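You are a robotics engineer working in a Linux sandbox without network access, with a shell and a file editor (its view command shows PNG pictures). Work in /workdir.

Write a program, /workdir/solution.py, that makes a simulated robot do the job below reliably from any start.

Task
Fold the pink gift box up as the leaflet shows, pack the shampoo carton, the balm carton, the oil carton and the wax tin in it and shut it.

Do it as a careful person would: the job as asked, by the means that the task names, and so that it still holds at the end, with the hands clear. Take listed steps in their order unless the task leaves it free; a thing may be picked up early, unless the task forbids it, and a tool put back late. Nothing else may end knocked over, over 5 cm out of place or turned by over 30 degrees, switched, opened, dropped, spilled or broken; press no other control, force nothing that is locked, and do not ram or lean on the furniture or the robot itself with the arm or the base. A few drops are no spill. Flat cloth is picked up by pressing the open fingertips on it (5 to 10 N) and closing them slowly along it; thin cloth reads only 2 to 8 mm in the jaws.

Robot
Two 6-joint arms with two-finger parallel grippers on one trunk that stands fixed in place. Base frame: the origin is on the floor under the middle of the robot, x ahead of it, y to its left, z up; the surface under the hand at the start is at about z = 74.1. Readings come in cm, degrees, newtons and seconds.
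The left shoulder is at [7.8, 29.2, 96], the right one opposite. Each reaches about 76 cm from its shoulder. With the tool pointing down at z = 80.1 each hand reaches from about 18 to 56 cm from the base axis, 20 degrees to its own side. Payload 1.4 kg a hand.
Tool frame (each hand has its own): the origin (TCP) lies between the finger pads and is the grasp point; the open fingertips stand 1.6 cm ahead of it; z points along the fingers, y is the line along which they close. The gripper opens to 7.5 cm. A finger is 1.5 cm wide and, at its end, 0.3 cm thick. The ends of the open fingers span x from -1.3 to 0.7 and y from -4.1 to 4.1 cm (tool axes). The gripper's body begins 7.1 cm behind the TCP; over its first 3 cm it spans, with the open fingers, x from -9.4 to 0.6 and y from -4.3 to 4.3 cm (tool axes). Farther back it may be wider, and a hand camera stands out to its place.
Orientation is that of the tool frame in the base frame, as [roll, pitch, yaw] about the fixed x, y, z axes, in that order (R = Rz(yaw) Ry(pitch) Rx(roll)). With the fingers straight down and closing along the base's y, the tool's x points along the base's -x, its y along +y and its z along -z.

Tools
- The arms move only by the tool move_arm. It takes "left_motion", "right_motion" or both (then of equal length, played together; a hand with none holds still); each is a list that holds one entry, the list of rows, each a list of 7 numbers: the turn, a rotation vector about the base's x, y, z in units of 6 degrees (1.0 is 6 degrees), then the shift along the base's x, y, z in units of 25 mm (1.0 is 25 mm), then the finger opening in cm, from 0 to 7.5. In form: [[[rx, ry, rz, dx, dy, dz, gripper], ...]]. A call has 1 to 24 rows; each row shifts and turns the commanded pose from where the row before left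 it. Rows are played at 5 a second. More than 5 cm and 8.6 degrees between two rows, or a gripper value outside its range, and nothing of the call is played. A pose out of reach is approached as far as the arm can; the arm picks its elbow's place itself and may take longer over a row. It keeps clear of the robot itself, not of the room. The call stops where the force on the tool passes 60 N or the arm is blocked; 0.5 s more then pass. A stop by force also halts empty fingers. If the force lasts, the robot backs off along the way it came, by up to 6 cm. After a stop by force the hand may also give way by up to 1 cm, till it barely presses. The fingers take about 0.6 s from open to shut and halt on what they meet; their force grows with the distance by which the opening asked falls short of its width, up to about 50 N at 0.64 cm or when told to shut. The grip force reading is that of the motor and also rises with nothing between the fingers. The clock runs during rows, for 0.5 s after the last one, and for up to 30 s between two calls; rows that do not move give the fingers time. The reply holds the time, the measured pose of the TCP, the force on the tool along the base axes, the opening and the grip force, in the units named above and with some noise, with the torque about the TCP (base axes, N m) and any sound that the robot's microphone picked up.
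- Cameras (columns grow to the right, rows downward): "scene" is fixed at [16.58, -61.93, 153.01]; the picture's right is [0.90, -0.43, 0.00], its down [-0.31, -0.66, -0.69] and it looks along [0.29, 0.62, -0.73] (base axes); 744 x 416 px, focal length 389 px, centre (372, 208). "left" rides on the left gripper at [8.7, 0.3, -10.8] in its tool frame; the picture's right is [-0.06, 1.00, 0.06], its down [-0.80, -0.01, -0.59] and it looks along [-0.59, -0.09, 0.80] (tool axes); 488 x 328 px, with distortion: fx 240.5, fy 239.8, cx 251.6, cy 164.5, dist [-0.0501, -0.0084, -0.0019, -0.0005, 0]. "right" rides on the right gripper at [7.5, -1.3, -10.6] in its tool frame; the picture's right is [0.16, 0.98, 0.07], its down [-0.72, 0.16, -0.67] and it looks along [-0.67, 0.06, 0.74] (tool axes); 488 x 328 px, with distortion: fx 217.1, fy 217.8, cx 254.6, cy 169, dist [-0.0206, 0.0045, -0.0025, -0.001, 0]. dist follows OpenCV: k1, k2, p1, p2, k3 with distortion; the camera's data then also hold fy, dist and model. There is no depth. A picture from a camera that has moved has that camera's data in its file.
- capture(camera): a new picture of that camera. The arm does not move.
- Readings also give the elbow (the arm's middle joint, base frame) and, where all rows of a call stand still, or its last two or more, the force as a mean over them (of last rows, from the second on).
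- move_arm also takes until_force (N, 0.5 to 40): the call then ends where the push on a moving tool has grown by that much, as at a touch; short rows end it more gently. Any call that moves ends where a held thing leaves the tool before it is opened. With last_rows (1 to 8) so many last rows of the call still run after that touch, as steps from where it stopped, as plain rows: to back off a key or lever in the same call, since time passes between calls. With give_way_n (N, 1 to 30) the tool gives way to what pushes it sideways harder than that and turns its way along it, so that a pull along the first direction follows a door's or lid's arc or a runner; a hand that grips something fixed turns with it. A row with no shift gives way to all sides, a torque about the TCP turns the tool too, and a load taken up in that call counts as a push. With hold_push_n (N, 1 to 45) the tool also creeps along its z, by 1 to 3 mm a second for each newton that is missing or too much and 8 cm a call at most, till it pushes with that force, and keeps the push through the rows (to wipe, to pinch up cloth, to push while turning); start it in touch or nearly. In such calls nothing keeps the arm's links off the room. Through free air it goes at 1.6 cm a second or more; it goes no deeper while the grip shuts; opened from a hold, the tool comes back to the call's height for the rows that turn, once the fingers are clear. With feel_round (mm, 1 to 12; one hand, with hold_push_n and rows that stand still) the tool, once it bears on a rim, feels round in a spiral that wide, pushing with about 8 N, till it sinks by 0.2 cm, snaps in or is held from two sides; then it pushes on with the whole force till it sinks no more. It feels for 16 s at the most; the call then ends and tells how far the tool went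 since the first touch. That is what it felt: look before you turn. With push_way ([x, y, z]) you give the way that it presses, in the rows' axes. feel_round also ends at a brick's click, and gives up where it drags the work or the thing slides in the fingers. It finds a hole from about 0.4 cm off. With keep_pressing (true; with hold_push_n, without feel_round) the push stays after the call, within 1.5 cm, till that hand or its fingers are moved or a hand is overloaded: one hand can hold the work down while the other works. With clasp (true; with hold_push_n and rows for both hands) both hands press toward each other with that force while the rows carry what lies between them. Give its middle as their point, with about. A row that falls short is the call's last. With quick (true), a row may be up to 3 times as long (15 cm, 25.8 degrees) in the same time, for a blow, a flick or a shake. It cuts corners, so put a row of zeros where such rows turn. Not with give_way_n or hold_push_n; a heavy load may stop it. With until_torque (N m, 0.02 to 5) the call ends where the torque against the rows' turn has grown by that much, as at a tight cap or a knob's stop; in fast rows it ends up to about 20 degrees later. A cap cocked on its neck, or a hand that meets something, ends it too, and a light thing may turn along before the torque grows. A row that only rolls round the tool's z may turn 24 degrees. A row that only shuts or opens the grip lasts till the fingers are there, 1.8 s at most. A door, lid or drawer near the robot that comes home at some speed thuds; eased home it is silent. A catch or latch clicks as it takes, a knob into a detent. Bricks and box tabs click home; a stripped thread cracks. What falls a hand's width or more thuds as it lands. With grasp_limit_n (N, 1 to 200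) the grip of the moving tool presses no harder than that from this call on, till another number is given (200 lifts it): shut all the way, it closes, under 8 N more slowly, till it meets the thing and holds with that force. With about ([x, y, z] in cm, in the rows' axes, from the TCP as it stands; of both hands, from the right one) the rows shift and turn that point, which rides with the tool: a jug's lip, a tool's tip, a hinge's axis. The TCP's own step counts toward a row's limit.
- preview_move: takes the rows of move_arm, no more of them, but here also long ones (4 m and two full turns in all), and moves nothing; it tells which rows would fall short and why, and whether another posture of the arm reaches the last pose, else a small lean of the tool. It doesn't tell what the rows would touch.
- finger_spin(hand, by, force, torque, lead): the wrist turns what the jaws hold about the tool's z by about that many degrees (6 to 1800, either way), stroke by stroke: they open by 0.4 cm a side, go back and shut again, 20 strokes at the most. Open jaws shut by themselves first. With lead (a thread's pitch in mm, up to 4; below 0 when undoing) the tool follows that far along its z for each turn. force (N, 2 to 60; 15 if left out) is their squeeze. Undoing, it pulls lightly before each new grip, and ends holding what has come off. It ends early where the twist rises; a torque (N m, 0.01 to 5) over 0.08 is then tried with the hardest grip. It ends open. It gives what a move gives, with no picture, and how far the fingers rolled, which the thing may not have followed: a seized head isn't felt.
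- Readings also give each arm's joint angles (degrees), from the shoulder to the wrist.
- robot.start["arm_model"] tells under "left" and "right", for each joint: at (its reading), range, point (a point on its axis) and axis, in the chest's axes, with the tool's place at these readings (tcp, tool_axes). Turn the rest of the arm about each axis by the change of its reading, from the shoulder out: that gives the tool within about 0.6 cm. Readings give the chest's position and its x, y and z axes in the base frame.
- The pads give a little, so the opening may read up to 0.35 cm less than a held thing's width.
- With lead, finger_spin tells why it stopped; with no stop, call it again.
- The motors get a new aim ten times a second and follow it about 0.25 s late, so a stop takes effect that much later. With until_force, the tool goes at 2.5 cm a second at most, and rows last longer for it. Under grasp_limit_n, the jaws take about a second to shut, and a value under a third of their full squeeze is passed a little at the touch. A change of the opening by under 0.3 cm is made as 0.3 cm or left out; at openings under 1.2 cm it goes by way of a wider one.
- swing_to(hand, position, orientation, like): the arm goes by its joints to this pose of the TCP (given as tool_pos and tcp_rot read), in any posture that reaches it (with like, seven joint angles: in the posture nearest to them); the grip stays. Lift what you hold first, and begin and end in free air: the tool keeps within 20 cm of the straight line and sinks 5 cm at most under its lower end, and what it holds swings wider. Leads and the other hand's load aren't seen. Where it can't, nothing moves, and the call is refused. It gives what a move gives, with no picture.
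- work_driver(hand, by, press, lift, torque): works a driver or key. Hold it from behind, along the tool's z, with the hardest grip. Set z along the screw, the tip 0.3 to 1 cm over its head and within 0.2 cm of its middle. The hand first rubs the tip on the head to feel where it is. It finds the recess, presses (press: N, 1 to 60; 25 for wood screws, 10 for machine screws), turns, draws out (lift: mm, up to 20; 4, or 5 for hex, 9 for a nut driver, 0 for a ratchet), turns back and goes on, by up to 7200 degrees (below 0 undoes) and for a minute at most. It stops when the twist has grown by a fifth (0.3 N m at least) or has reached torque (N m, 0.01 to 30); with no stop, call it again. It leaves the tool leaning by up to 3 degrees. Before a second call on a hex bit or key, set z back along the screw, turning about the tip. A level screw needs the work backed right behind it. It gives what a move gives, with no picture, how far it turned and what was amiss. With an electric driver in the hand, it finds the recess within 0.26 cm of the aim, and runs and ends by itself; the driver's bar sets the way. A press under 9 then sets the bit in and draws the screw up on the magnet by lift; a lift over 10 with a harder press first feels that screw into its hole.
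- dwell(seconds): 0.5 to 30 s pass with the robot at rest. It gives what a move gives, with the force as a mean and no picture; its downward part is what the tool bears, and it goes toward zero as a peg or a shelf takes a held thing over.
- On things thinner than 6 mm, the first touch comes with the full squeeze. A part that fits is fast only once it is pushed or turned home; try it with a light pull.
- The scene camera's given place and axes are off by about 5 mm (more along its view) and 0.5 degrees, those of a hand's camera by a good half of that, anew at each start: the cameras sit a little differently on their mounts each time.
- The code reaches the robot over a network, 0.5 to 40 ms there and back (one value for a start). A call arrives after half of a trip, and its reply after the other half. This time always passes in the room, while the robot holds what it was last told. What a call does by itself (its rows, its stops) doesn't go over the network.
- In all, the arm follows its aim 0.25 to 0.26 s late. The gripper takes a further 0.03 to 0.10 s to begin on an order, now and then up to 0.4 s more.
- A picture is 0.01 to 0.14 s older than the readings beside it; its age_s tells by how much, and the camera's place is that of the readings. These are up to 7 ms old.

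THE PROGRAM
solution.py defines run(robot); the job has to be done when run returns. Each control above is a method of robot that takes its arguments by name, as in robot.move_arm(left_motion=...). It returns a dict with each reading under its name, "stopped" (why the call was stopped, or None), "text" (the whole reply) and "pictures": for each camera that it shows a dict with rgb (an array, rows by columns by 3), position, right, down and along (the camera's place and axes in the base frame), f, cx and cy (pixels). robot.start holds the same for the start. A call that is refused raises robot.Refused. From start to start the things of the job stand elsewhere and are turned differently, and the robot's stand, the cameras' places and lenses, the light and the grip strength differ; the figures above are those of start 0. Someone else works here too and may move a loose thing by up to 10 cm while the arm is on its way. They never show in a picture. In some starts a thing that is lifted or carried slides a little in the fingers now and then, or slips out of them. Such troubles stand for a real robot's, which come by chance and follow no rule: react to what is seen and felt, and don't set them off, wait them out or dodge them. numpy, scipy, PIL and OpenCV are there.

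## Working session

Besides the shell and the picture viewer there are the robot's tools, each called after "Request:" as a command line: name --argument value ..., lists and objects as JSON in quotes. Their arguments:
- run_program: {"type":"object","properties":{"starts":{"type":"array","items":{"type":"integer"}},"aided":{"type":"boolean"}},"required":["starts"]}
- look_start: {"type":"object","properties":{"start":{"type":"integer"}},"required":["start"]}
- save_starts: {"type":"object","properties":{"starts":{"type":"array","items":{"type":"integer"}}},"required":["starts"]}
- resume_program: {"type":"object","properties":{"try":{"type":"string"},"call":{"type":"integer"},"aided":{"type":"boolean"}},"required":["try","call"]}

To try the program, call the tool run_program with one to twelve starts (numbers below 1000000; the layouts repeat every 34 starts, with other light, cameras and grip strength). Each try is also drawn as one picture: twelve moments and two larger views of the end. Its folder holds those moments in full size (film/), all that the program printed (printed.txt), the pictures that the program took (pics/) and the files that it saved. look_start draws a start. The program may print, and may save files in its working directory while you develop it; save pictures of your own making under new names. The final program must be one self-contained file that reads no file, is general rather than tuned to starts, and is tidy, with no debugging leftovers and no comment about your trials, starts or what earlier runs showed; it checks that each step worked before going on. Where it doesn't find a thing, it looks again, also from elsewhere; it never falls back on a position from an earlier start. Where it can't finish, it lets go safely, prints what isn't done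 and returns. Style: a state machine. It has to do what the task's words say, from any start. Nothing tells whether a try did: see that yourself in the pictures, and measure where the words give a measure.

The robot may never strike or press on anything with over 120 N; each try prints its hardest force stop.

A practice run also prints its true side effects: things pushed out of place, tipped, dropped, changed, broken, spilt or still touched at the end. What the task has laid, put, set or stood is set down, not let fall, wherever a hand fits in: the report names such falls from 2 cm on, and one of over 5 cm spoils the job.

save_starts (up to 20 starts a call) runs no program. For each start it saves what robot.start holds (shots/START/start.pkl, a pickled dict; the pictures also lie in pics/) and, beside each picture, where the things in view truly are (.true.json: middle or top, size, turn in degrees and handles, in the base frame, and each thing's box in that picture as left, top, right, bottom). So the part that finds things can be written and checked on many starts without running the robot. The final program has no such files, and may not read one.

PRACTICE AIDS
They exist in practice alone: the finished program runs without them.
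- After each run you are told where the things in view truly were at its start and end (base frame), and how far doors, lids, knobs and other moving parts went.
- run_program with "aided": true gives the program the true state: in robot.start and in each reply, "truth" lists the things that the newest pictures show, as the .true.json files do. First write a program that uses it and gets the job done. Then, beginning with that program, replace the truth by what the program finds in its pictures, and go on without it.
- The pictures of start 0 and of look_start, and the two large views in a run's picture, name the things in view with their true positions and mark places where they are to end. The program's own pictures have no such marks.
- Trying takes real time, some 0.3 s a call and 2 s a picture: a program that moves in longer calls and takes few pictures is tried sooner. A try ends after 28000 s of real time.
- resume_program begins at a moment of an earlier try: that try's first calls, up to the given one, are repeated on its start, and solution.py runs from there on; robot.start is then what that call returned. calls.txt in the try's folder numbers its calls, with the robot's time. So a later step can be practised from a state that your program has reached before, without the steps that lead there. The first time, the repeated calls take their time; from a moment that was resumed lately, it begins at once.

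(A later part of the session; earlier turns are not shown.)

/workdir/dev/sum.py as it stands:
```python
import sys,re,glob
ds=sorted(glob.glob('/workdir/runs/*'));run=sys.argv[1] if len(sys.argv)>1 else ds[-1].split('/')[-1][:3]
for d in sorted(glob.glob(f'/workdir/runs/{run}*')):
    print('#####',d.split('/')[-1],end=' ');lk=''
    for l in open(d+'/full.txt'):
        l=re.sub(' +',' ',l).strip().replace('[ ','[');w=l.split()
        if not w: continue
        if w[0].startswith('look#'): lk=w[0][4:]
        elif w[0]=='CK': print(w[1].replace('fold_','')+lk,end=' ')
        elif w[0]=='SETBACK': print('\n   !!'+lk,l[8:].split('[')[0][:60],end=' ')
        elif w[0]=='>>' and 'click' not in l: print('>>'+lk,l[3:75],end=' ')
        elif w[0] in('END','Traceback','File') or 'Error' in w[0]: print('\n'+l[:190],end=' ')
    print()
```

```bash
cd /workdir && sed -n 2505,2520p runs/089_start9/full.txt | cut -c1-150; awk 'NR<2520 && /  press |seat_front/' runs/089_start9/full.txt | tail -2; python3 dev/sum.py 089 | cut -c1-260; sed -n '/^BALLS/,/^def ball_places/p' src/a_geom.py | head -40
```

```text
  r [ 2.2 -8.   2.9] m [0.2 0.3 0.5] F [ 0  3 -4] g4.1/0 rim=72 inner=25 s+=87
  >> stopped in row 4 (right hand): the held thing left the tool; the commanded pose is now the measured one
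  r [ 2.2 -7.9  2.9] m [0.2 0.4 0.7] F [  3   4 -10] g3.3/3 rim=87 s+=89
  r [ 2.3 -7.9  2.9] m [0.3 0.4 0.9] F [  0   4 -12] g2.5/9 s-=90 rim=92 inner=38
  seat_front right front 2 90 4
  r [ 2.3 -8.1  1.7] m [0.3 0.2 0.8] F [ 1 -1 -6] g2.9/1 rim=98 inner=48 fe+=92
  r [ 2.4 -7.8  1.7] m [0.4 0.5 0.6] F [-2  0 -4] g1.9/28 fe-=90 front=89 rim=93 inner=66 fe+=90
  r [ 2.4 -8.1  1.1] m [0.4 0.2 0.2] F [ 0  0 -2] g3.0/0 inner=57
  r [ 2.3 -7.9  1.2] m [0.3 0.4 0.1] F [-1  1 -1] g1.6/39 rim=76 inner=93
  r [ 2.3 -8.2  0.9] m [ 0.3  0.1 -0. ] F [ 2  0 -2] g3.0/0 rim=81 inner=73
  r [ 2.3 -8.3  1. ] m [ 0.3  0.  -0.1] F [1 0 2] g0.9/50 rim=71 inner=109
  r [ 2.3 -8.3  0.9] m [ 0.3 -0.  -0.2] F [-2  0 -2] g0.9/22 
  r [ 2.3 -8.3  1. ] m [ 0.3  0.3 -0.1] F [ 0  2 -4] g1.0/26 rim=76 inner=104
  >> heard: click, click
  r [ 2.3 -8.6  1.2] m [0.3 0.3 0.1] F [ 0  5 -6] g1.3/24 front=91 rim=81 inner=100
  r [ 1.9 -8.4  0.4] m [-0.1 -0.1 -0.7] F [-1  0  0] g2.6/0 
  press left [-3.0, 5.0, 0.3] 300 35 6.0 26
  seat_front right front 2 90 4
##### 089_start1 survey#1 
   !!#8 the box has crept away crease  
   !!#20 the box has crept away crease  
   !!#28 the box has crept away crease  
   !!#36 the box has crept away crease  
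   !!#44 the box has crept away crease  
   !!#52 the box has crept away crease  
   !!#60 the box has crept away crease  >>#67 right hand out of reach, approached as far as the arm can: row 4 (row 4: 
   !!#67 the right arm fell short play  
END call 571 t=628 s-=3 box=43.0,-8.2,7,t0 
##### 089_start13 survey#1 sides#17 ears#43 >>#48 stopped in row 4 (right hand): the held thing left the tool; the command front#49 raise_back#57 
   !!#88 the wing does not stay up crease  >>#99 stopped in row 2 (left hand): the arm was blocked (hand on something out 
   !!#99 the left arm was stopped play  tucks#107 pack#123 shut#133 clear_up#134 
END call 1341 t=1708 s-=89 be-=90 fe-=90 back=87 front=90 w-=93 rim=80 inner=99 lid=93 s+=89 w+=93 flap=87 be+=90 fe+=90 box=38.4,-8.8,-9,t0 
##### 089_start15 survey#1 
   !!#40 the side does not stay up crease  
   !!#73 the side does not stay up crease  
   !!#106 the side does not stay up crease  
   !!#139 the side does not stay up crease  
   !!#172 the side does not stay up crease  
   !!#205 the side does not stay up crease  
   !!#238 the side does not stay up crease  
   !!#271 the side does not stay up crease  
END call 3357 t=3415 be-=-40 fe-=-40 s-=88 box=39.0,0.0,-4,t0 
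##### 089_start19 survey#1 sides#19 ears#44 front#53 raise_back#60 
   !!#94 the wing does not stay up crease  tucks#108 pack#126 shut#137 clear_up#138 
END call 1396 t=1802 inner=97 rim=82 fe+=90 front=89 s-=90 be-=90 fe-=90 s+=90 back=87 w-=93 lid=93 be+=92 flap=87 w+=96 box=39.6,-17.2,8,t0 
##### 089_start22 survey#1 >>#13 stopped in row 3 (left hand): the arm was blocked (hand on something out 
   !!#13 the left arm was stopped play  >>#18 stopped in row 2 (left hand): the arm was blocked (hand on something out 
   !!#18 the left arm was stopped play  sides#34 ears#56 
   !!#61 the front wall did not come up fold_front  >>#69 stopped in row 4 (left hand): the held thing left the tool; the commande >>#69 stopped in row 3 (left hand): the held thing left the tool; the commande front#70 raise_back#79 tucks#105 
   !!#115 the fingers do not pass the oil carton pick  pack#126 
   !!#136 the lid does not stay shut shut  >>#142 right hand out of reach, approached as far as the arm can: row 6 (row 6: >>#142 right hand out of reach, approached as far as the arm can: row 1 (row 1: 
   !!#142 the right arm fell short play  >>#142 left hand out of reach, approached as far as the arm can: row 1 (row 1:  
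   !!#142 the left arm fell short play  >>#145 right hand out of reach, approached as far as the arm can: row 2 (row 2: 
   !!#145 the right arm fell short play  
END call 1409 t=1880 w+=99 be+=92 fe+=90 s+=90 lid=46 back=50 flap=71 front=89 rim=88 inner=91 s-=90 be-=94 fe-=90 w-=93 box=42.5,8.0,-176,t0 
##### 089_start5 survey#1 sides#18 ears#42 >>#47 stopped in row 4 (right hand): the held thing left the tool; the command >>#47 stopped in row 3 (right hand): the held thing left the tool; the command front#48 >>#55 the right forearm leant on something, up to 
   !!#58 the back wall did not come up raise_back  >>#62 the left forearm leant on something, up to 4 N raise_back#67 
   !!#101 the wing does not stay up crease  
   !!#134 the wing does not stay up crease  
   !!#167 the wing does not stay up crease  
   !!#200 the wing does not stay up crease  
   !!#233 the wing does not stay up crease  
END call 2712 t=3032 rim=85 inner=94 front=89 fe-=90 be-=90 fe+=90 s-=90 s+=89 back=1 lid=5 flap=61 w+=1 be+=92 box=37.5,-12.3,-6,t0 
##### 089_start6 survey#1 
   !!#30 the side does not stay up crease  >>#47 stopped in row 17 (left hand): the held thing left the tool; the command 
   !!#81 the side does not stay up crease  
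   !!#113 the side does not stay up crease  >>#129 stopped in row 14 (left hand): the held thing left the tool; the command 
   !!#130 the box has crept away crease  
   !!#136 the box has crept away crease  sides#139 ears#171 
   !!#177 the front wall did not come up curl_front  
   !!#185 the front wall did not roll over seat_front  front#193 raise_back#200 
   !!#232 the wing does not stay up crease  
END call 2666 t=3084 be-=92 s-=89 back=1 fe-=90 lid=3 inner=97 front=89 rim=82 flap=51 s+=89 fe+=90 be+=92 box=41.7,-1.3,-3,t0 
##### 089_start9 survey#1 
   !!#40 the side does not stay up crease  
   !!#81 the side does not stay up crease  
   !!#113 the side does not stay up crease  
   !!#145 the side does not stay up crease  
   !!#177 the side does not stay up crease  sides#199 ears#223 >>#228 stopped in row 4 (right hand): the held thing left the tool; the command >>#228 left hand out of reach, approached as far as the arm can: row 6 (row 6:  
   !!#228 the left arm fell short play  >>#228 left hand out of reach, approached as far as the arm can: row 1 (row 1:  
   !!#228 the left arm fell short play  >>#228 right hand out of reach, approached as far as the arm can: row 1 (row 1: >>#228 left hand out of reach, approached as far as the arm can: row 2 (row 2:  front#231 raise_back#238 tucks#255 pack#273 shut#283 clear_u
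END call 3154 t=3604 w-=90 s-=90 flap=86 be-=93 fe-=90 lid=93 front=90 back=87 rim=81 inner=99 w+=90 be+=89 s+=89 fe+=90 box=42.4,-16.2,19,t0 
BALLS = arm_balls()
RADII, BLADE = BALLS[:, 4], BALLS[:, 6] > 0


def ball_places(hand, q, grip):
```

```bash
cd /workdir && ls && ls src dev && wc src/*.py && cat mk.py
```

```text
__pycache__
b.sh
c.sh
dev
f.sh
mk.py
o.sh
pics
runs
shots
solution.py
src
start0
v
x.sh
y.sh
dev:
brief.py
cal1.py
cal2.py
cal3.py
cal4.py
cal5.py
cam.py
cr.py
cs.py
ed.py
exp_lib.py
hook.py
kin.py
lk.py
model.py
mont.py
off.py
old
pc.py
pl2.py
plans.py
q1.py
q2.py
q3.py
q4.py
q5.py
sec.sh
seq.py
sum.py
sv.py
t2.py
t3.py
t4.py
t5.py
t6.py
t7.py
t8.py
tools.py
track0.py
ve.py
vs.py
vs2.py
vs3.py
vs4.py
vs5.py
x1.py
x2.py
x3.py
xl.py

src:
a_geom.py
b_blank.py
c_view.py
d_world.py
e_goods.py
e_rig.py
f_pack.py
g_fold.py
h_job.py
i_run.py
   194    984   6498 src/a_geom.py
   120    684   5125 src/b_blank.py
   164   1177   8713 src/c_view.py
   295   1854  15494 src/d_world.py
    81    472   3713 src/e_goods.py
   387   2310  19936 src/e_rig.py
   213   1228  11292 src/f_pack.py
   620   4062  34483 src/g_fold.py
   339   1532  16274 src/h_job.py
    54    239   1954 src/i_run.py
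  2467  14542 123482 total
#!/usr/bin/env python3
import sys,glob,zlib,base64,py_compile,pickle
s="".join(open(f).read() for f in sorted(glob.glob('/workdir/src/[a-z]_*.py')))
if len(sys.argv)>1:
    s+=open('/workdir/dev/hook.py').read()+open('/workdir/dev/xl.py').read();ck=None
    if len(sys.argv)>2:
        d=glob.glob('/workdir/runs/%s*'%sys.argv[2]);d=min(d,key=len)
        ck=pickle.load(open(d+'/looks.pkl','rb'))[int(sys.argv[3])]['ck'] if sys.argv[3].isdigit() else open(d+'/ck_%s.pkl'%sys.argv[3],'rb').read()
        print(d.split('/')[-1],'call',pickle.loads(ck)['calls']);ck=base64.b64encode(zlib.compress(ck))
    s+="CK = %r\nSTART = %r\n"%(ck,sys.argv[4] if len(sys.argv)>4 else "SURVEY")+open('/workdir/dev/%s.py'%sys.argv[1]).read()
open('/workdir/solution.py','w').write(s);py_compile.compile('/workdir/solution.py',doraise=True)
import os
if os.environ.get('U'): s=s.replace('Dev.until = None\n','Dev.until = %r\n'%os.environ['U']);open('/workdir/solution.py','w').write(s)
exec(compile(s,'solution.py','exec'),{'__name__':'x'})
```

```bash
cd /workdir && cat src/e_rig.py
```

```text
# ---------------------------------------------------------------- moving

class Setback(Exception):
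    """A step went wrong and may be tried again."""


class Step(namedtuple("Step", "T grip force point", defaults=((0, 0, 0), pad()))):
    """A true tool pose and an opening, with the force that this point of the tool is to exert there."""

    def raised(self, height):
        return Step(pose(p=(0, 0, height)) @ self.T, self.grip, point=self.point)

    def load(self, hand, q):
        """By how much the soft joints must be commanded beyond q to give that force, short of their counting as blocked."""
        if not np.any(self.force):
            return np.zeros(6)
        (axes, points), T = joint_axes(hand, q), fk(hand, q)
        load = (np.cross(apply(T, self.point) - points, self.force) * axes).sum(1) / 100 / STIFFNESS
        return load * min(17 / norm((fk(hand, q + load) - T)[:3, 3]), 1)


class Arm:
    def __init__(self, robot, hand, world):
        self.robot, self.hand, self.world = robot, hand, world
        self.sag, self.way = np.zeros(6), np.zeros(6)
        self.take(robot.start)
        self.grip = float(np.clip(self.width, 0, WIDE))
        self.halt()
        self.mate, self.clicks = None, 0
        self.carried = None   # the good in the jaws, in the tool's frame

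    @staticmethod
    def pose_read(reply, hand):
        return pose(Rotation.from_euler("xyz", reply[hand + "_tcp_rot"], degrees=True).as_matrix(),
                    reply[hand + "_tool_pos"])

    def take(self, reply):
        self.read = ik(self.hand, self.pose_read(reply, self.hand))
        self.width = reply[self.hand + "_grip_width"]
        self.squeeze = reply[self.hand + "_gripper_force"]
        self.force = np.array(reply[self.hand + "_ft_force"], float)

    def bend(self):
        return GEAR_GIVE * (self.read - self.command)

    def error(self):
        return self.world.joint_error(self.hand, self.read)

    def joints(self):
        return self.read + self.bend() + self.error()

    def tool(self, q):
        return self.world.base(self.hand) @ fk(self.hand, q)

    def postures(self, *poses):
        back = inv(self.world.base(self.hand))
        return np.array([ik(self.hand, back @ T) for T in poses])

    def cover(self, q, grip):
        return apply(self.world.base(self.hand), ball_places(self.hand, q, grip))

    def place(self):
        return self.tool(self.joints())

    def aimed(self):
        return self.tool(self.aim + self.error())

    def balls(self):
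        return self.cover(self.joints(), self.width)

    def here(self):
        return Step(self.place(), self.grip)

    def carry(self, good):
        """Notes how the good sits in the jaws, which centre it between them."""
        good = good.moved(inv(self.place()))
        self.carried = good.moved(pose(p=-good.place()[1] * EY))

    def orders_to(self, step, speed):
        """Commanded joints and openings that lead straight to the step, at most speed cm apart."""
        start, load, grip = self.aimed(), self.load, self.grip
        turn = rotvec(step.T[:3, :3] @ start[:3, :3].T)
        shift = apply(step.T, step.point) - apply(start, step.point)
        goal, = self.postures(step.T)
        more = step.load(self.hand, goal) - load
        n = int(max(norm(shift) / speed, (norm(turn) + norm(more)) / min(3 + 2 * speed, 7),
                    abs(step.grip - grip) / (2 * speed), abs(goal - self.error() - self.aim)[2] / (2.5 + 3 * speed))) + 1
        orders = []
        for t in np.arange(1, n + 1) / n:
            R = cv2.Rodrigues(np.radians(t * turn))[0] @ start[:3, :3]
            q, = self.postures(tool_at(R, apply(start, step.point) + t * shift, step.point))
            aim = q - self.world.joint_error(self.hand, q)
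            self.way = np.clip(self.way + (aim - self.aim) / 0.15, -1, 1)
            self.aim, self.load, self.grip = aim, load + t * more, grip + t * (step.grip - grip)
            command = aim + (1 + GEAR_GIVE) * self.load - self.sag + STICTION * self.way
            orders.append((np.clip(command, JOINT_LOW - 1, JOINT_HIGH + 1), float(np.clip(self.grip, 0, WIDE))))
        return orders

    def play(self, orders, **options):
        """Plays as many orders as one call takes, and returns those that are left."""
        rows, played = [], []
        while orders:
            (before, after), grip = fk(self.hand, [self.command, orders[0][0]]), orders[0][1]
            turn, shift = rotvec(after[:3, :3] @ before[:3, :3].T), after[:3, 3] - before[:3, 3]
            n = int(max(norm(turn) / 8.4, norm(shift) / 4.8)) + 1
            if len(rows) + n > 24:
                break
            rows += [[*(turn / 6 / n).tolist(), *(shift / 2.5 / n).tolist(), grip]] * n
            self.command, played, orders = orders[0][0], played + orders[:1] * n, orders[1:]
        reply = self.robot.move_arm(**{self.hand + "_motion": [rows]}, **options)
        self.take(reply)
        self.clicks += reply["text"].count("click")
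        if reply["stopped"]:
            self.mate.take(reply)
            slack = norm(self.mate.force) < 9
            card_left = re.search(r"row (\d+).*left the tool", reply["text"])
            if card_left and not self.carried:
                self.command = self.read
                if slack and self.mate.load.any():
                    self.mate.press_again()
                return played[int(card_left[1]) - 1:] + orders
            self.halt()
            if slack:
                self.mate.halt()
            raise Setback(f"the {self.hand} arm was stopped")
        if any(float(short) > 1 for short in re.findall(r"short by ([\d.]+) cm", reply["text"])):
            self.aim, self.load = self.read, np.zeros(6)
            raise Setback(f"the {self.hand} arm fell short")
        return orders

    def halt(self):
        """After a stop, an arm is commanded to about where it is."""
        self.command, self.aim, self.load = self.read, self.read, np.zeros(6)

    def press_again(self):
        """Takes up the push that a stop has ended."""
        command, self.command = self.command, self.read
        self.play([(command, self.grip)])

    def realign(self):
        """In free air, an arm that is far off its aim shows where its command truly is."""
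        if abs(self.read - self.command).max() > 1.3:
            self.sag = np.clip(self.sag, -0.4, 0.4)
            self.command, self.aim = self.read - self.sag + STICTION * self.way, self.read

    def go(self, *steps, speed=1.0, rest=0, **options):
        read, load = self.read, self.load
        orders = [order for step in steps for order in self.orders_to(step, speed)]
        orders += orders[-1:] * rest
        while orders:
            orders = self.play(orders, **options)
        self.world.arm_moved(self.hand, max(abs(self.read - read) + 8 * abs(self.load - load)), self.load)

    def glide(self, *steps, speed=3.0, **options):
        """A move that ends in free air, and so shows how far the joints sag."""
        self.go(*steps, speed=speed, rest=1, **options)
        self.sag += np.clip(0.7 * (self.read - self.aim), -0.7, 0.7)

    def relax(self):
        """Stops pushing, where the hand is."""
        self.go(self.here(), speed=0.6)

    def nip(self):
        """Sets an opening a little under the present one; the gripper ignores an order that differs too little from the last."""
        self.grip = self.width - 0.3 if abs(self.width - 0.3 - self.grip) > 0.31 else self.grip - 0.31

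    def miss(self, step):
        return apply(self.place(), step.point) - apply(step.T, step.point)

    def settle(self, step, speed=1.5):
        for _ in range(3):
            self.glide(step, speed=speed)
            if norm(self.miss(step)) < 0.15:
                break

    def follow(self, steps, push, most, stride=0.8):
        """Pushes along closely spaced steps, as hard as it takes up to a limit; tells whether it got to the end."""
        places = np.array([apply(step.T, step.point) for step in steps])
        ways = np.gradient(places, axis=0)
        along = np.append(0, np.cumsum(norm(np.diff(places, axis=0))))
        done, stalls = 0.0, 0
        while done < along[-1] - 0.5 * stride and stalls < 3:
            i = min(np.searchsorted(along, done + stride), len(steps) - 1)
            self.go(steps[i]._replace(force=steps[i].force + push * unit(ways[i])), speed=0.5)
            got = along[np.argmin([norm(self.miss(step)) for step in steps])]
            push = np.clip(push + 2.5 * (along[i] - got), 0, most)
            stalls, done = stalls + (push == most and got < done + 0.1), got
        return stalls < 3


class Rig:
    """Both arms and the cameras, and the room they have."""

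    def __init__(self, robot):
        self.robot = robot
        self.world = World({hand: inv(Arm.pose_read(robot.start, hand)) @ View(hand, robot.start["pictures"][hand]).T
                            for hand in HANDS})
        self.arms = {hand: Arm(robot, hand, self.world) for hand in HANDS}
        for hand in HANDS:
            self.arms[hand].mate = self.arms[OTHER[hand]]
        self.gains = dict.fromkeys(CAMERAS, 1)
        self.doubts = {}   # the ranges of the creases that are being worked on
        for camera in CAMERAS:
            view = self.view_of(camera, robot.start)
            self.gains[camera] = view.grey_gains(self.world.eye(view), self.world.x[2])

    def picture(self, camera):
        return self.view_of(camera, self.robot.capture(camera=camera))

    def view_of(self, camera, reply):
        view = View(camera, reply["pictures"][camera], self.gains[camera])
        if camera in HANDS:
            arm = self.arms[camera]
            view.read = arm.read = ik(camera, view.T @ inv(self.world.mounts[camera]))
            view.bend = arm.bend()
        eye = self.world.eye(view)
        for hand, arm in self.arms.items():
            view.hide_balls(eye, arm.balls(), RADII + (0.1 if hand == camera else 0.7))
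            if camera == "scene":
                base, _, elbow = frames(hand, arm.joints())[:3, :3, 3]
                view.hide_balls(eye, np.vstack([np.linspace(base, elbow, 7), base - 6 * EZ]), [5] * 8)
        return view

    def goods_about(self, but=None):
        world = self.world
        goods = [*world.goods.values(), *(good.moved(world.box()) for good in world.packed.values())]
        return [good for good in goods if good.name != but]

    def inspect(self, cameras=CAMERAS, earlier=()):
        """A look that finds out anew how the creases stand that are being worked on."""
        return self.look(cameras, self.doubts, earlier)

    def look(self, cameras=CAMERAS, doubts=None, earlier=()):
        """Updates the box from new pictures; doubts gives the range of each crease whose angle is not known."""
        views = [self.picture(camera) for camera in cameras]
        carried = [arm.carried.moved(arm.place()) for arm in self.arms.values() if arm.carried]
        masks = [view.free.copy() for view in views]
        for view, good in itertools.product(views, self.goods_about() + carried):
            if good.name not in self.world.packed or self.world.angle("lid") < 45:
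                view.hide(view.project(self.world.eye(view), good._replace(size=good.size + (1, 1, 0)).corners()))
        self.world.update([*earlier, *views], doubts or {})
        for view, mask in zip(views, masks):
            view.free = mask
        return views

    def standing(self, but=None):
        """Blocks for the goods and for the panels that rise from the table, but for one and what it carries."""
        poses = {name: T for name, T in self.world.poses().items() if but not in lineage(name)}
        blocks = [block for block in panel_blocks(poses) if top_of(block) > self.world.x[2] + 1]
        return blocks + [good.block() for good in self.goods_about(but)]

    def loose(self):
        """Blocks for the loose goods, with a margin around them."""
        return [good._replace(size=good.size + (2, 2, 0)).block() for good in self.world.goods.values()]

    def inland(self, points):
        """How far behind the table's near edge these points lie."""
        return apply(inv(self.world.table), points)[..., 0]

    def off_leaflet(self, points):
        """How far these points are from the space behind the blank where the leaflet stands."""
        inland, aside, height = np.moveaxis(apply(inv(self.world.table), points) - self.world.x[2] * EZ, -1, 0)
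        return np.maximum(self.world.depth + 0.25 * height - inland, abs(aside) - 26)

    def room(self, hand, steps, blocks=(), handled=(), beyond=0):
        """The least room (cm) that these steps leave to the joints' ends and to all around; and the arm's balls.

        The fingers may touch the handled blocks, and the arm may go so far beyond the border of the leaflet's space.
        """
        arm = self.arms[hand]
        q = arm.postures(*[step.T for step in steps])
        room = joint_margin(q - arm.error()).min() / 3
        if room < -3:
            return room, None
        loads = np.array([step.load(hand, posture) for step, posture in zip(steps, q)])
        grips, pressing = np.array([step.grip for step in steps]), abs(loads).max(1) > 3
        balls, sprung = arm.cover(q, grips), arm.cover(q + loads, grips)
        swept, height = np.concatenate([balls, sprung[pressing]]), balls[..., 2] - self.world.x[2]
        gaps = [room, joint_margin(q + loads - arm.error()) / 3, (21 - norm(sprung - balls)[:, 1]) / 2,
                (q[:, 2] - JOINT_LOW[2] - 12 * pressing) / 3,
                (swept[..., 0] - RADII - np.interp(swept[..., 2], (90, 100), (16, 14)))[:, BALLS[:, 0] == 6],
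                (height - RADII)[:, ~BLADE], self.off_leaflet(balls) + beyond - RADII]
        gaps += [self.inland(apply(step.T, step.point)) - 1 for step in steps if step.force[2] < -10]
        gaps += [block_distance(balls, *block) - RADII + 1 for block in blocks]
        gaps += [(block_distance(balls, *block) - RADII)[:, ~BLADE] + 1 for block in handled]
        return min(np.min(gap) for gap in gaps), swept

    @staticmethod
    def apart(balls, others):
        """The room between two arms, over any number of postures of each."""
        a, b = balls.reshape(-1, 3), others.reshape(-1, 3)
        return (cdist(a, b) - np.resize(RADII, len(a))[:, None] - np.resize(RADII, len(b))).min() - 3

    def rank(self, options, *around):
        """Options (cost, hand, steps, payload) as (room, cost, hand, balls, payload), the best first."""
        ranked = [(*self.room(hand, steps, *around), cost, hand, payload) for cost, hand, steps, payload in options]
        ranked = [(room, cost, hand, balls, payload) for room, balls, cost, hand, payload in ranked if room > -1]
        return sorted(ranked, key=lambda option: option[1] - self.comfort(option[0]))

    @staticmethod
    def comfort(room):
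        return -6 * np.exp(-room)

    def best(self, ranked):
        """The best of the ranked options, and how good it is."""
        return (self.comfort(ranked[0][0]) - ranked[0][1], ranked[0][4]) if ranked else (-np.inf, None)

    def choose(self, works, holds):
        """The best pair of ranked options that go with each other, and how good it is."""
        best = (-np.inf, None, None)
        for room, cost, hand, balls, work in works:
            for room2, cost2, hand2, balls2, hold in holds:
                score = self.comfort(room) + self.comfort(room2) - cost - cost2
                if score <= best[0]:
                    break
                if hand2 != hand:
                    score += self.comfort(self.apart(balls, balls2) / 2)
                    best = max(best, (score, work, hold), key=lambda pair: pair[0])
        return best

    def over(self, step):
        """The step, lifted clear of all that stands on the table."""
        step = step.raised(max(self.world.x[2] + WALL + 2.8 - apply(step.T, pad())[2], 0))
        balls = BALLS[BALLS[:, 0] == 6]
        places = apply(step.T, balls[:, 1:4] + np.outer(balls[:, 5], EY) * step.grip / 2)
        places = np.vstack([places] + [arm.carried.moved(step.T).corners() for arm in self.arms.values() if arm.carried])
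        lifts, radii = np.arange(0, 20.0), np.pad(balls[:, 4], (0, len(places) - len(balls)))
        close = [(block_distance(places + lifts[:, None, None] * EZ, *block) - radii).min(1) < 2 for block in self.standing()]
        return step.raised(max(lifts[np.any(close, 0)], default=-1) + 1 if close else 0)

    def parked(self, hand):
        return Step(pose(DOWN, (32, 36 * SIDE[hand], self.world.x[2] + 19)), self.arms[hand].grip)

    def route(self, hand, start, goal):
        """Steps from one pose to another by the joints, never sinking below the lower end, and over all in between."""
        arm = self.arms[hand]
        a, b = arm.postures(start.T, goal.T)
        shares = np.linspace(0, 1, 3 * int(abs(b - a).max() / 12) + 4)
        steps = [Step(arm.tool(a + t * (b - a)), start.grip + t * (goal.grip - start.grip)) for t in shares]
        heights, clear = np.transpose([(apply(step.T, pad())[2], apply(self.over(step).T, pad())[2]) for step in steps])
        rises = np.maximum(maximum_filter1d(clear * (clear > heights + 0.3), 5), np.maximum(heights, min(heights[[0, -1]]))) - heights
        path = [step.raised(rise) for step, rise in zip(steps[::3], rises[::3])]
        return path[int(rises[0] < 0.5):] + [steps[-1]] * int(rises[-1] > 0.01)

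    def travel(self, **goals):
        """Brings the hands to these steps in free air, one at a time, by the shortest way with room."""
        blocks, best = self.standing(), (-np.inf, [])
        for parks in ((), ("left",), ("right",), HANDS, HANDS[::-1]):
            for order in itertools.permutations(goals) if set(parks) <= set(goals) else ():
                now, legs, room = {hand: arm.here() for hand, arm in self.arms.items()}, [], np.inf
                for hand, goal in [(hand, self.parked(hand)) for hand in parks] + [(hand, goals[hand]) for hand in order]:
                    steps, still, mate = self.route(hand, now[hand], goal), now[OTHER[hand]], self.arms[OTHER[hand]]
                    free, balls = self.room(hand, steps, blocks)
                    if balls is not None:
                        free = min(free, self.apart(balls, mate.cover(mate.postures(still.T)[0], still.grip)) / 2)
                    room, now[hand] = min(room, free), goal
                    legs.append((hand, steps))
                score = self.comfort(room) - 0.1 * sum(len(steps) for _, steps in legs)
                if score > best[0]:
                    best = (score, legs)
        for hand, steps in best[1]:
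            if len(steps) > 1 or not np.allclose(steps[0].T, self.arms[hand].place(), atol=0.05, rtol=0.02):
                self.arms[hand].glide(*steps, speed=4.0)

    def park(self):
        self.travel(**{hand: self.parked(hand) for hand in HANDS})

    def overlook(self):
        """Looks at the box from over its two ends."""
        x, y, z = self.world.x[:3]
        self.travel(**{hand: self.over(Step(pose(DOWN, (min(x, 38), y + 4 + 17 * SIDE[hand], z + 17)), 0.5)) for hand in HANDS})
        self.inspect()

    def alone(self, hand, step):
        """Brings one hand over the step, with the other out of the way."""
        self.travel(**{OTHER[hand]: self.parked(OTHER[hand]), hand: self.over(step)})

    def lift(self, *hands):
        """Takes the hands straight up, leaning them back where the arm could not follow else."""
        for hand in hands:
            arm = self.arms[hand]
            here, axis = arm.here(), joint_axes(hand, arm.read)[0][1]
            ups = [self.over(here._replace(T=tool_at(rot(axis, -lean) @ here.T[:3, :3], apply(here.T, pad()))))
                   for lean in (0, 10, 20, 35, -15)]
            arm.glide(max(ups, key=lambda up: min(joint_margin(arm.postures(up.T)[0] - arm.error()), 2)), speed=2.0)
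```

```bash
cd /workdir && ./mk.py x1 && cat src/h_job.py src/i_run.py
```

```text
# ---------------------------------------------------------------- the job

FRONT_RANGES = {"front": (0, 96), "rim&inner": (0, 92)}
LID_RANGES = {"back": (0, 92), "lid": (0, 96)}
TUCKS = (("flap", 102, 45), ("wing+", 178, 89), ("wing-", 178, 89))   # how far each is bent over, and is to stay


class Job(Folder):
    """The steps of the job. Each looks what is left to do, does it and checks it, or raises a Setback."""

    def survey(self):
        """Finds the blank, the table's edge and the goods, and measures the arms' errors against the blank."""
        world = self.world
        views = [self.picture(camera) for camera in CAMERAS]
        if world.find_box(views, np.arange(-180, 180, 4)) < 0.45 or world.observe(views, {}) < 0.6:
            self.park()
            raise Setback("the blank is not in view")
        for hand, (turn, height) in itertools.product(HANDS, ((-40, 13), (20, 9), (-90, 9))):
            place = (np.clip(world.x[0] - 7, 33, 38), 9 * SIDE[hand], world.x[2] + height)
            self.alone(hand, Step(tool_at(rot(EZ, turn * SIDE[hand]) @ DOWN, place), 3.0))
            views.append(self.picture(hand))
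            world.sight_fingers(views[-1], self.arms[hand].width)
            world.observe(views[-1:], {})
        self.park()
        world.find_table(views + self.look())
        self.seek_goods(KINDS, views)

    def crease(self, name, stance, top, goal):
        """Works a flap over in pinches, each up to the top angle, till it stays at the goal."""
        self.doubts, place = {name: (0, min(goal + 36, 102))}, self.world.x[:2].copy()
        for _ in range(14):
            before = self.world.angle(name)
            if name in SIDES and before > 50:
                self.doubts = {name: (32, 96), f"front ear{name[-1]}&back ear{name[-1]}": (-52, 0)}
            if before >= goal:
                return
            if norm(self.world.x[:2] - place) > 3.5:
                raise Setback("the box has crept away")
            if before < 7:
                self.crack(stance, flap_length(name), 2.7)
            else:
                self.ratchet(stance, flap_length(name), top)
            self.gauge(stance)
            self.slips += self.world.angle(name) < 4
            if goal - 6 < self.world.angle(name) < before + 1.5 and before > 30:
                return
        raise Setback(f"the {name.strip('+-')} does not stay up")

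    def fold_sides(self):
        """Folds up the sides, first the one that the hands can best get at."""
        for _ in range(4):
            names = [name for name in SIDES if self.world.angle(name) < 74]
            if not names:
                return
            stance, = self.arrange(lambda: max((self.best(self.flap_options(name, (0, -3, 3, -6, 6))) for name in names),
                                               key=lambda plan: plan[0]), 7, -2)
            self.alone(stance.hand, stance.step(flap_length(stance.crease) - 7, 0, 0, WIDE, INNER))
            self.look_again()
            self.crease(stance.crease, stance, 172, 83)
            self.lift(stance.hand)
        raise Setback("a side does not stay up")

    def fold_ears(self):
        for name in ("front ear+", "back ear+", "front ear-", "back ear-"):
            self.doubts = {name: (-60, 102)}
            for _ in range(4):
                if self.world.angle(name) >= 84:
                    break
                stance, hold = self.ear_stance(name)
                self.take_hold(hold, stance.hand, stance.poke(-42), 15)
                if self.world.angle(name) < 35:
                    self.poke_ear(stance)
                    self.lift(stance.hand)
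                    self.inspect()
                if self.world.angle(name) > 15:
                    self.turn_ear(stance, 178)
                    self.lift(stance.hand)
                self.release(hold)
                self.inspect()
            if self.world.angle(name) < 78:
                raise Setback("an ear does not stay in")

    def fold_front(self):
        world, self.doubts = self.world, FRONT_RANGES
        if not self.tabs_clicked() and world.angle("front") < 80:
            if world.angle("front") + self.front_roll() < 18:
                stance, = self.arrange(lambda: self.best(self.flap_options("rim", (0, -1.5, 1.5), 5.07, False)))
                self.alone(stance.hand, stance.step(-2, 0, 0, WIDE, INNER))
                self.crack(stance, 5.07, 3.4)
                self.gauge(stance)
                self.slips += world.angle("front") + self.front_roll() < 4
                self.lift(stance.hand)
            stance, hold = self.front_stance()
            outside = stance.scoop(11, 0).raised(11)
            self.take_hold(hold, stance.hand, stance.step(2, 11, 0, 3), 26)
            self.gauge(stance, outside)
            if self.front_roll() < 42 or world.angle("front") < 8:
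                self.scoop_front(stance)
                self.curl_front(stance)
                self.gauge(stance, outside)
            if self.front_roll() < 38 or world.angle("front") < 6:
                raise Setback("the front wall did not come up")
            self.roll_front(stance)
            self.seat_front(stance)
            self.lift(stance.hand)
            self.release(hold)
            self.inspect()
        for x, most in ((0, 22), (-4, 26), (4, 30)):
            if not self.tabs_clicked() and world.angle("front") >= 80:
                self.press_tabs(x, most)
        if not self.tabs_clicked():
            raise Setback("the tabs have not clicked home")
        self.doubts = {}
        for name, angle in {"front": 89.5, "rim": 80, "inner": 99}.items():
            world.expect(name, angle)
        for name in (*SIDES, "front ear+", "front ear-"):
            world.expect(name, 89.3)

    def raise_back(self):
        world = self.world
        if world.angle("flap") < 18:
            stance, = self.arrange(lambda: self.best(self.flap_options("flap", (0, -3, 3), whole=False)))
            self.alone(stance.hand, stance.step(-3, 0, 0, WIDE, INNER))
            self.crease("flap", stance, 100, 18)
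            self.lift(stance.hand)

        def plan():
            raised = panel_blocks(world.poses(changes={"back": 90, "lid": 30}))
            return self.choose(self.lid_options(23.6, 0), self.holds([(0, -3), (-3, -3), (3, -3)], raised[5:7], grip=3.0))

        stance, hold = self.arrange(plan, 7, -7.5)
        arm, self.doubts = self.arms[stance.hand], LID_RANGES
        self.take_hold(hold, stance.hand, stance.heave(26.6, 0), 14)
        self.raise_lid(stance, "flap", 32)
        stood = world.angle("back") > 70
        arm.go(stance.heave(8.8, 76), stance.heave(14, 56), stance.heave(22, 40), stance.heave(28, 25))
        self.inspect()
        self.lift(stance.hand)
        self.release(hold)
        self.inspect()
        if not stood:
            raise Setback("the back wall did not come up")

    def fold_tucks(self):
        """The wings must stand by themselves to pass the sides. The flap is to keep its spring, which holds the lid."""
        world = self.world

        def holds():
            return self.rim_holds((0, -4, 4), 12) if world.packed else self.holds([(x, y) for x in (0, -3, 3) for y in (-3, 0)])

        if self.lid_angle() > 35:
            return
        if world.packed and world.angle("lid") > 30:
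            self.lay_lid_back()
        for name, top, goal in TUCKS:
            if world.packed:
                self.doubts = {name: (0, 130)}
                self.overlook()
            if world.angle(name) < goal - 6:
                stance, hold = self.arrange(lambda: self.choose(self.flap_options(name, (0, -2, 2)), holds()))
                self.take_hold(hold, stance.hand, self.on_lid(stance, world.angle("back")), 12)
                self.bear_down(stance)
                self.crease(name, stance, top, goal)
                world.expect("back", 25, 5)
                self.lift(stance.hand)
                self.release(hold)
                self.doubts = LID_RANGES
                self.inspect()

    def lay_lid_back(self):
        """Presses a lid that has sprung open back to the table, so that it stays low enough to be shut anew."""
        def plan():
            options = [(cost, s.hand, self.lid_stroke(s), s) for cost, s in self.stances("flap", (0, -2, 2))]
            return self.choose(self.rank(options, self.standing("back")), self.rim_holds((0, -4, 4), 12))

        stance, hold = self.arrange(plan, 7, -7.5)
        arm, self.doubts = self.arms[stance.hand], LID_RANGES
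        self.take_hold(hold, stance.hand, self.lid_stroke(stance)[0], 12)
        stroke = self.lid_stroke(stance)
        arm.settle(stroke[0])
        arm.go(*stroke, stroke[-1]._replace(force=-12 * EZ), rest=2)
        arm.go(*stroke[::-1])
        self.lift(stance.hand)
        self.release(hold)
        self.inspect()

    def unpacked(self):
        return [name for name in KINDS if name not in self.world.packed]

    def pack(self):
        world = self.world
        for name in self.unpacked():
            for _ in range(3):
                self.seek_goods([name])
                if name not in world.goods:
                    raise Setback(f"the {name} is not in view")
                good = world.goods[name]
                if self.best(self.grasps(good, 1.6))[0] > -4:
                    break
                self.draw_near(good)
            else:
                raise Setback(f"the {name} can't be taken")

            def plan():
                pairs = itertools.product(self.grasps(world.goods.get(name, good), 1.6), self.grasps(self.slot(good)[0], 0))
                return max(((self.comfort(a[0]) + self.comfort(b[0] + 1) - a[1], a[4], b[4]) for a, b in pairs
                            if (a[4].hand, a[4].lean) == (b[4].hand, b[4].lean) and b[0] > 0.1),
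                           key=lambda pair: pair[0], default=(-np.inf, None, None))

            take, put = self.arrange(plan, 8)
            self.pick(world.goods.get(name, good), take)
            self.stow(put)

    def lid_angle(self):
        return self.world.angle("back") + self.world.angle("lid") - 90

    def shut(self):
        """One hand stops the box at its front while the other brings the lid down; then the first tucks the flap in."""
        world, self.doubts = self.world, LID_RANGES

        def plan():
            fronts = self.rank([(cost + 0.3 * abs(s.along), s.hand, [
                s.stop(0.6, 0.2), s.stop(4, 10), s.step(-1.5, 7, -40, 0.2, INNER), s.flush(0, 12)], s)
                for cost, s in self.stances("front", (0, -2, 2), (-12, 4, 20, 35))], self.loose(), self.standing("back"))
            return self.choose(self.lid_options(20, 90), fronts)

        back, front = self.arrange(plan, 13.5, -7.5)
        self.travel(**{back.hand: self.over(back.heave(26, 0)), front.hand: front.stop(4, 8)})
        self.look_again()
        if self.lid_angle() < 73:
            self.swing_lid(back, front)
            aim = self.set_ajar(back, 66)
            self.tuck_flap(back.as_aimed(self.arms[back.hand]), front, aim)
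        self.press_flush(self.arms[back.hand], front.as_aimed(self.arms[front.hand]))
        if not self.is_shut():
            raise Setback("the lid does not stay shut")

    def swing_lid(self, back, front):
        """Stands the back wall up and brings the lid over the box, which the other hand keeps from sliding."""
        pusher, tucker = self.arms[back.hand], self.arms[front.hand]
        tucker.settle(front.stop(1.5, 1))
        tucker.go(front.stop(0.6, 0.6), front.stop(0.6, 0.2, 6))
        self.raise_lid(back, "lid", 28.16)
        if self.world.angle("back") < 75:
            raise Setback("the back wall did not come up")
        for name in ("back ear+", "back ear-"):
            self.world.expect(name, 91)
        pusher.go(back.heave(8.8, 80), back.heave(8.8, 56), back.heave(12.2, 56), speed=0.8)
        pusher.go(*[back.heave(12.2, angle, 1.5) for angle in (75, 92, 105)],
                  *[back.lower(angle, 2.2) for angle in (40, 48, 56, 66)], speed=0.5)
        tucker.relax()
        tucker.glide(front.stop(3.5, 2), front.stop(4, 9))

    def is_shut(self):
        return self.lid_angle() > 84

    def set_ajar(self, back, aim):
        """Lowers the lid till its flap hangs just over the rim, and tells at what angle the hand aims for that."""
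        pusher = self.arms[back.hand]
        for _ in range(4):
            self.world.loosen_box(0.6, 2)
            self.look(doubts={"back": (88, 88), "lid": (30, 85)})
            if abs(self.lid_angle() - 66) < 3:
                break
            aim += np.clip(0.9 * (66 - self.lid_angle()), -8, 8)
            pusher.go(back.as_aimed(pusher).lower(aim, 2.2), speed=0.4)
        if abs(self.lid_angle() - 66) > 7:
            raise Setback("the lid does not come down")
        return aim

    def tuck_flap(self, back, front, aim):
        """One hand braces the lid's hinge; the other bends the flap in and draws it down into the box."""
        world, pusher, tucker = self.world, self.arms[back.hand], self.arms[front.hand]
        tucker.settle(front.tuck(self.lid_angle(), world.angle("flap") - 10).raised(1.2))
        self.look([front.hand])
        lid, push = self.lid_angle(), 1.0
        tucker.settle(front.tuck(lid, world.angle("flap") - 15))
        for bends in ((*np.linspace(world.angle("flap"), 104, 5)[1:], 104), (104, 104)):
            for flap in bends:
                step = front.tuck(lid, flap, push)
                tucker.go(step, speed=0.4)
                push = np.clip(push + 3 * tucker.miss(step) @ front.frame()[:3, 0] + (flap < 100), 1, 11)
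                pusher.go(back.lower(aim, 2.2, max(push - 2.5, 0)))
            world.loosen_box(0.4, 1)
            world.expect("lid", world.angle("lid"), 4)
            self.look(doubts={"flap": (40, 120)})
            back, front = back.as_aimed(pusher), front.as_aimed(tucker)
        if world.angle("flap") < 85:
            raise Setback("the flap does not bend in")
        for angle in np.linspace(lid, 78, 4)[1:]:
            tucker.go(front.tuck(angle, 107, push, 1), speed=0.4)
            pusher.go(back.lower(aim + angle - lid, 2.2, max(push - 3, 0) * (angle < 78)), speed=0.3)
        if tucker.miss(front.tuck(78, 107))[2] > 0.9:   # the flap's edge stands on the rim
            tucker.go(front.tuck(72, 118, push + 1), front.tuck(78, 112, push + 1, 1), speed=0.3)
        tucker.go(front.tuck(75, 92), front.tuck(74, 50), speed=0.4)
        pusher.go(back.lower(max(aim, 66) + 19, 4), speed=0.3)

    def press_flush(self, pusher, front):
        """Presses the lid home with one finger, till the other one bears on the rim."""
        world, tucker = self.world, self.arms[front.hand]
        tucker.glide(front.stop(1.5, 11), front.flush(5.5))
        world.loosen_box(0.6, 2)
        world.expect("flap", 90)
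        self.look(doubts={"lid": (70, 92)})
        tucker.settle(front.flush(1.5 + LID * cos(self.lid_angle())))
        tucker.go(front.flush(1), front.flush(0, 10), speed=0.4, rest=1)
        pusher.relax()
        pusher.glide(*[pusher.here()._replace(grip=WIDE).raised(rise) for rise in (0.4, 5)], speed=0.5)
        tucker.relax()
        self.lift(front.hand)
        world.loosen_box(0.6, 2)
        self.inspect()

    def clear_up(self):
        self.park()
        self.look(doubts=LID_RANGES)

    def recover(self):
        """Lets go gently, clears the hands, and looks how things stand."""
        for arm in self.arms.values():
            arm.relax()
        for arm in self.arms.values():
            if arm.carried and arm.width > arm.carried.size[1] - 0.9:
                self.set_down(arm)
            arm.carried = None
            arm.go(arm.here()._replace(grip=min(arm.width + 3.5, WIDE)), speed=0.5, grasp_limit_n=200)
        for hand in sorted(HANDS, key=lambda hand: -self.arms[hand].place()[2, 3]):
            self.lift(hand)
            self.arms[hand].realign()
        self.park()
        for arm in self.arms.values():
            arm.realign()
        self.world.loosen_box(1.5, 4)
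        self.look(doubts=LID_RANGES if self.world.angle("back") > 3 else self.doubts)
        if self.doubts:
            self.overlook()
        self.seek_goods(self.unpacked())


# ---------------------------------------------------------------- the state machine

class State(enum.Enum):
    """The states in their order: what each is for, its step, and how often that may be tried."""
    SURVEY = ("find the blank", Job.survey, 3)
    SIDES = ("fold up the sides", Job.fold_sides, 10)
    EARS = ("turn in the ears", Job.fold_ears, 5)
    FRONT = ("roll the front wall over and click its tabs home", Job.fold_front, 6)
    BACK = ("fold up the back wall", Job.raise_back, 4)
    TUCKS = ("fold the wings and the flap", Job.fold_tucks, 5)
    PACK = ("pack the goods", Job.pack, 10)
    SHUT = ("shut the lid", Job.shut, 5)
    CLEAR = ("take the hands clear", Job.clear_up, 3)
    DONE = ("", None, 0)

    def __init__(self, purpose, step, tries):
        self.purpose, self.step, self.tries = purpose, step, tries

    def onward(self):
        """This state and those after it."""
        return list(State)[list(State).index(self):]


def attempt(job, step):
    """Takes a step, and tells whether it worked."""
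    try:
        step(job)
        return True
    except (Setback, job.robot.Refused) as trouble:
        print("Setback:", trouble)
        return False


def work(job, state):
    failures = dict.fromkeys(State, 0)
    while state is not State.DONE and failures[state] < state.tries:
        if not attempt(job, state.step):
            failures[state] += 1
            any(attempt(job, Job.recover) for _ in range(3))
            if state is State.SHUT and failures[state] < state.tries:
                state = State.TUCKS
        elif state is State.CLEAR and not job.is_shut():
            state = State.SHUT
            failures[state] += 1
        else:
            state = state.onward()[1]
    return state


def run(robot):
    left = work(Job(robot), State.SURVEY).onward()[:-1]
    print("Not done: " + "; ".join(state.purpose for state in left) if left else "The box is folded, packed and shut.")
```

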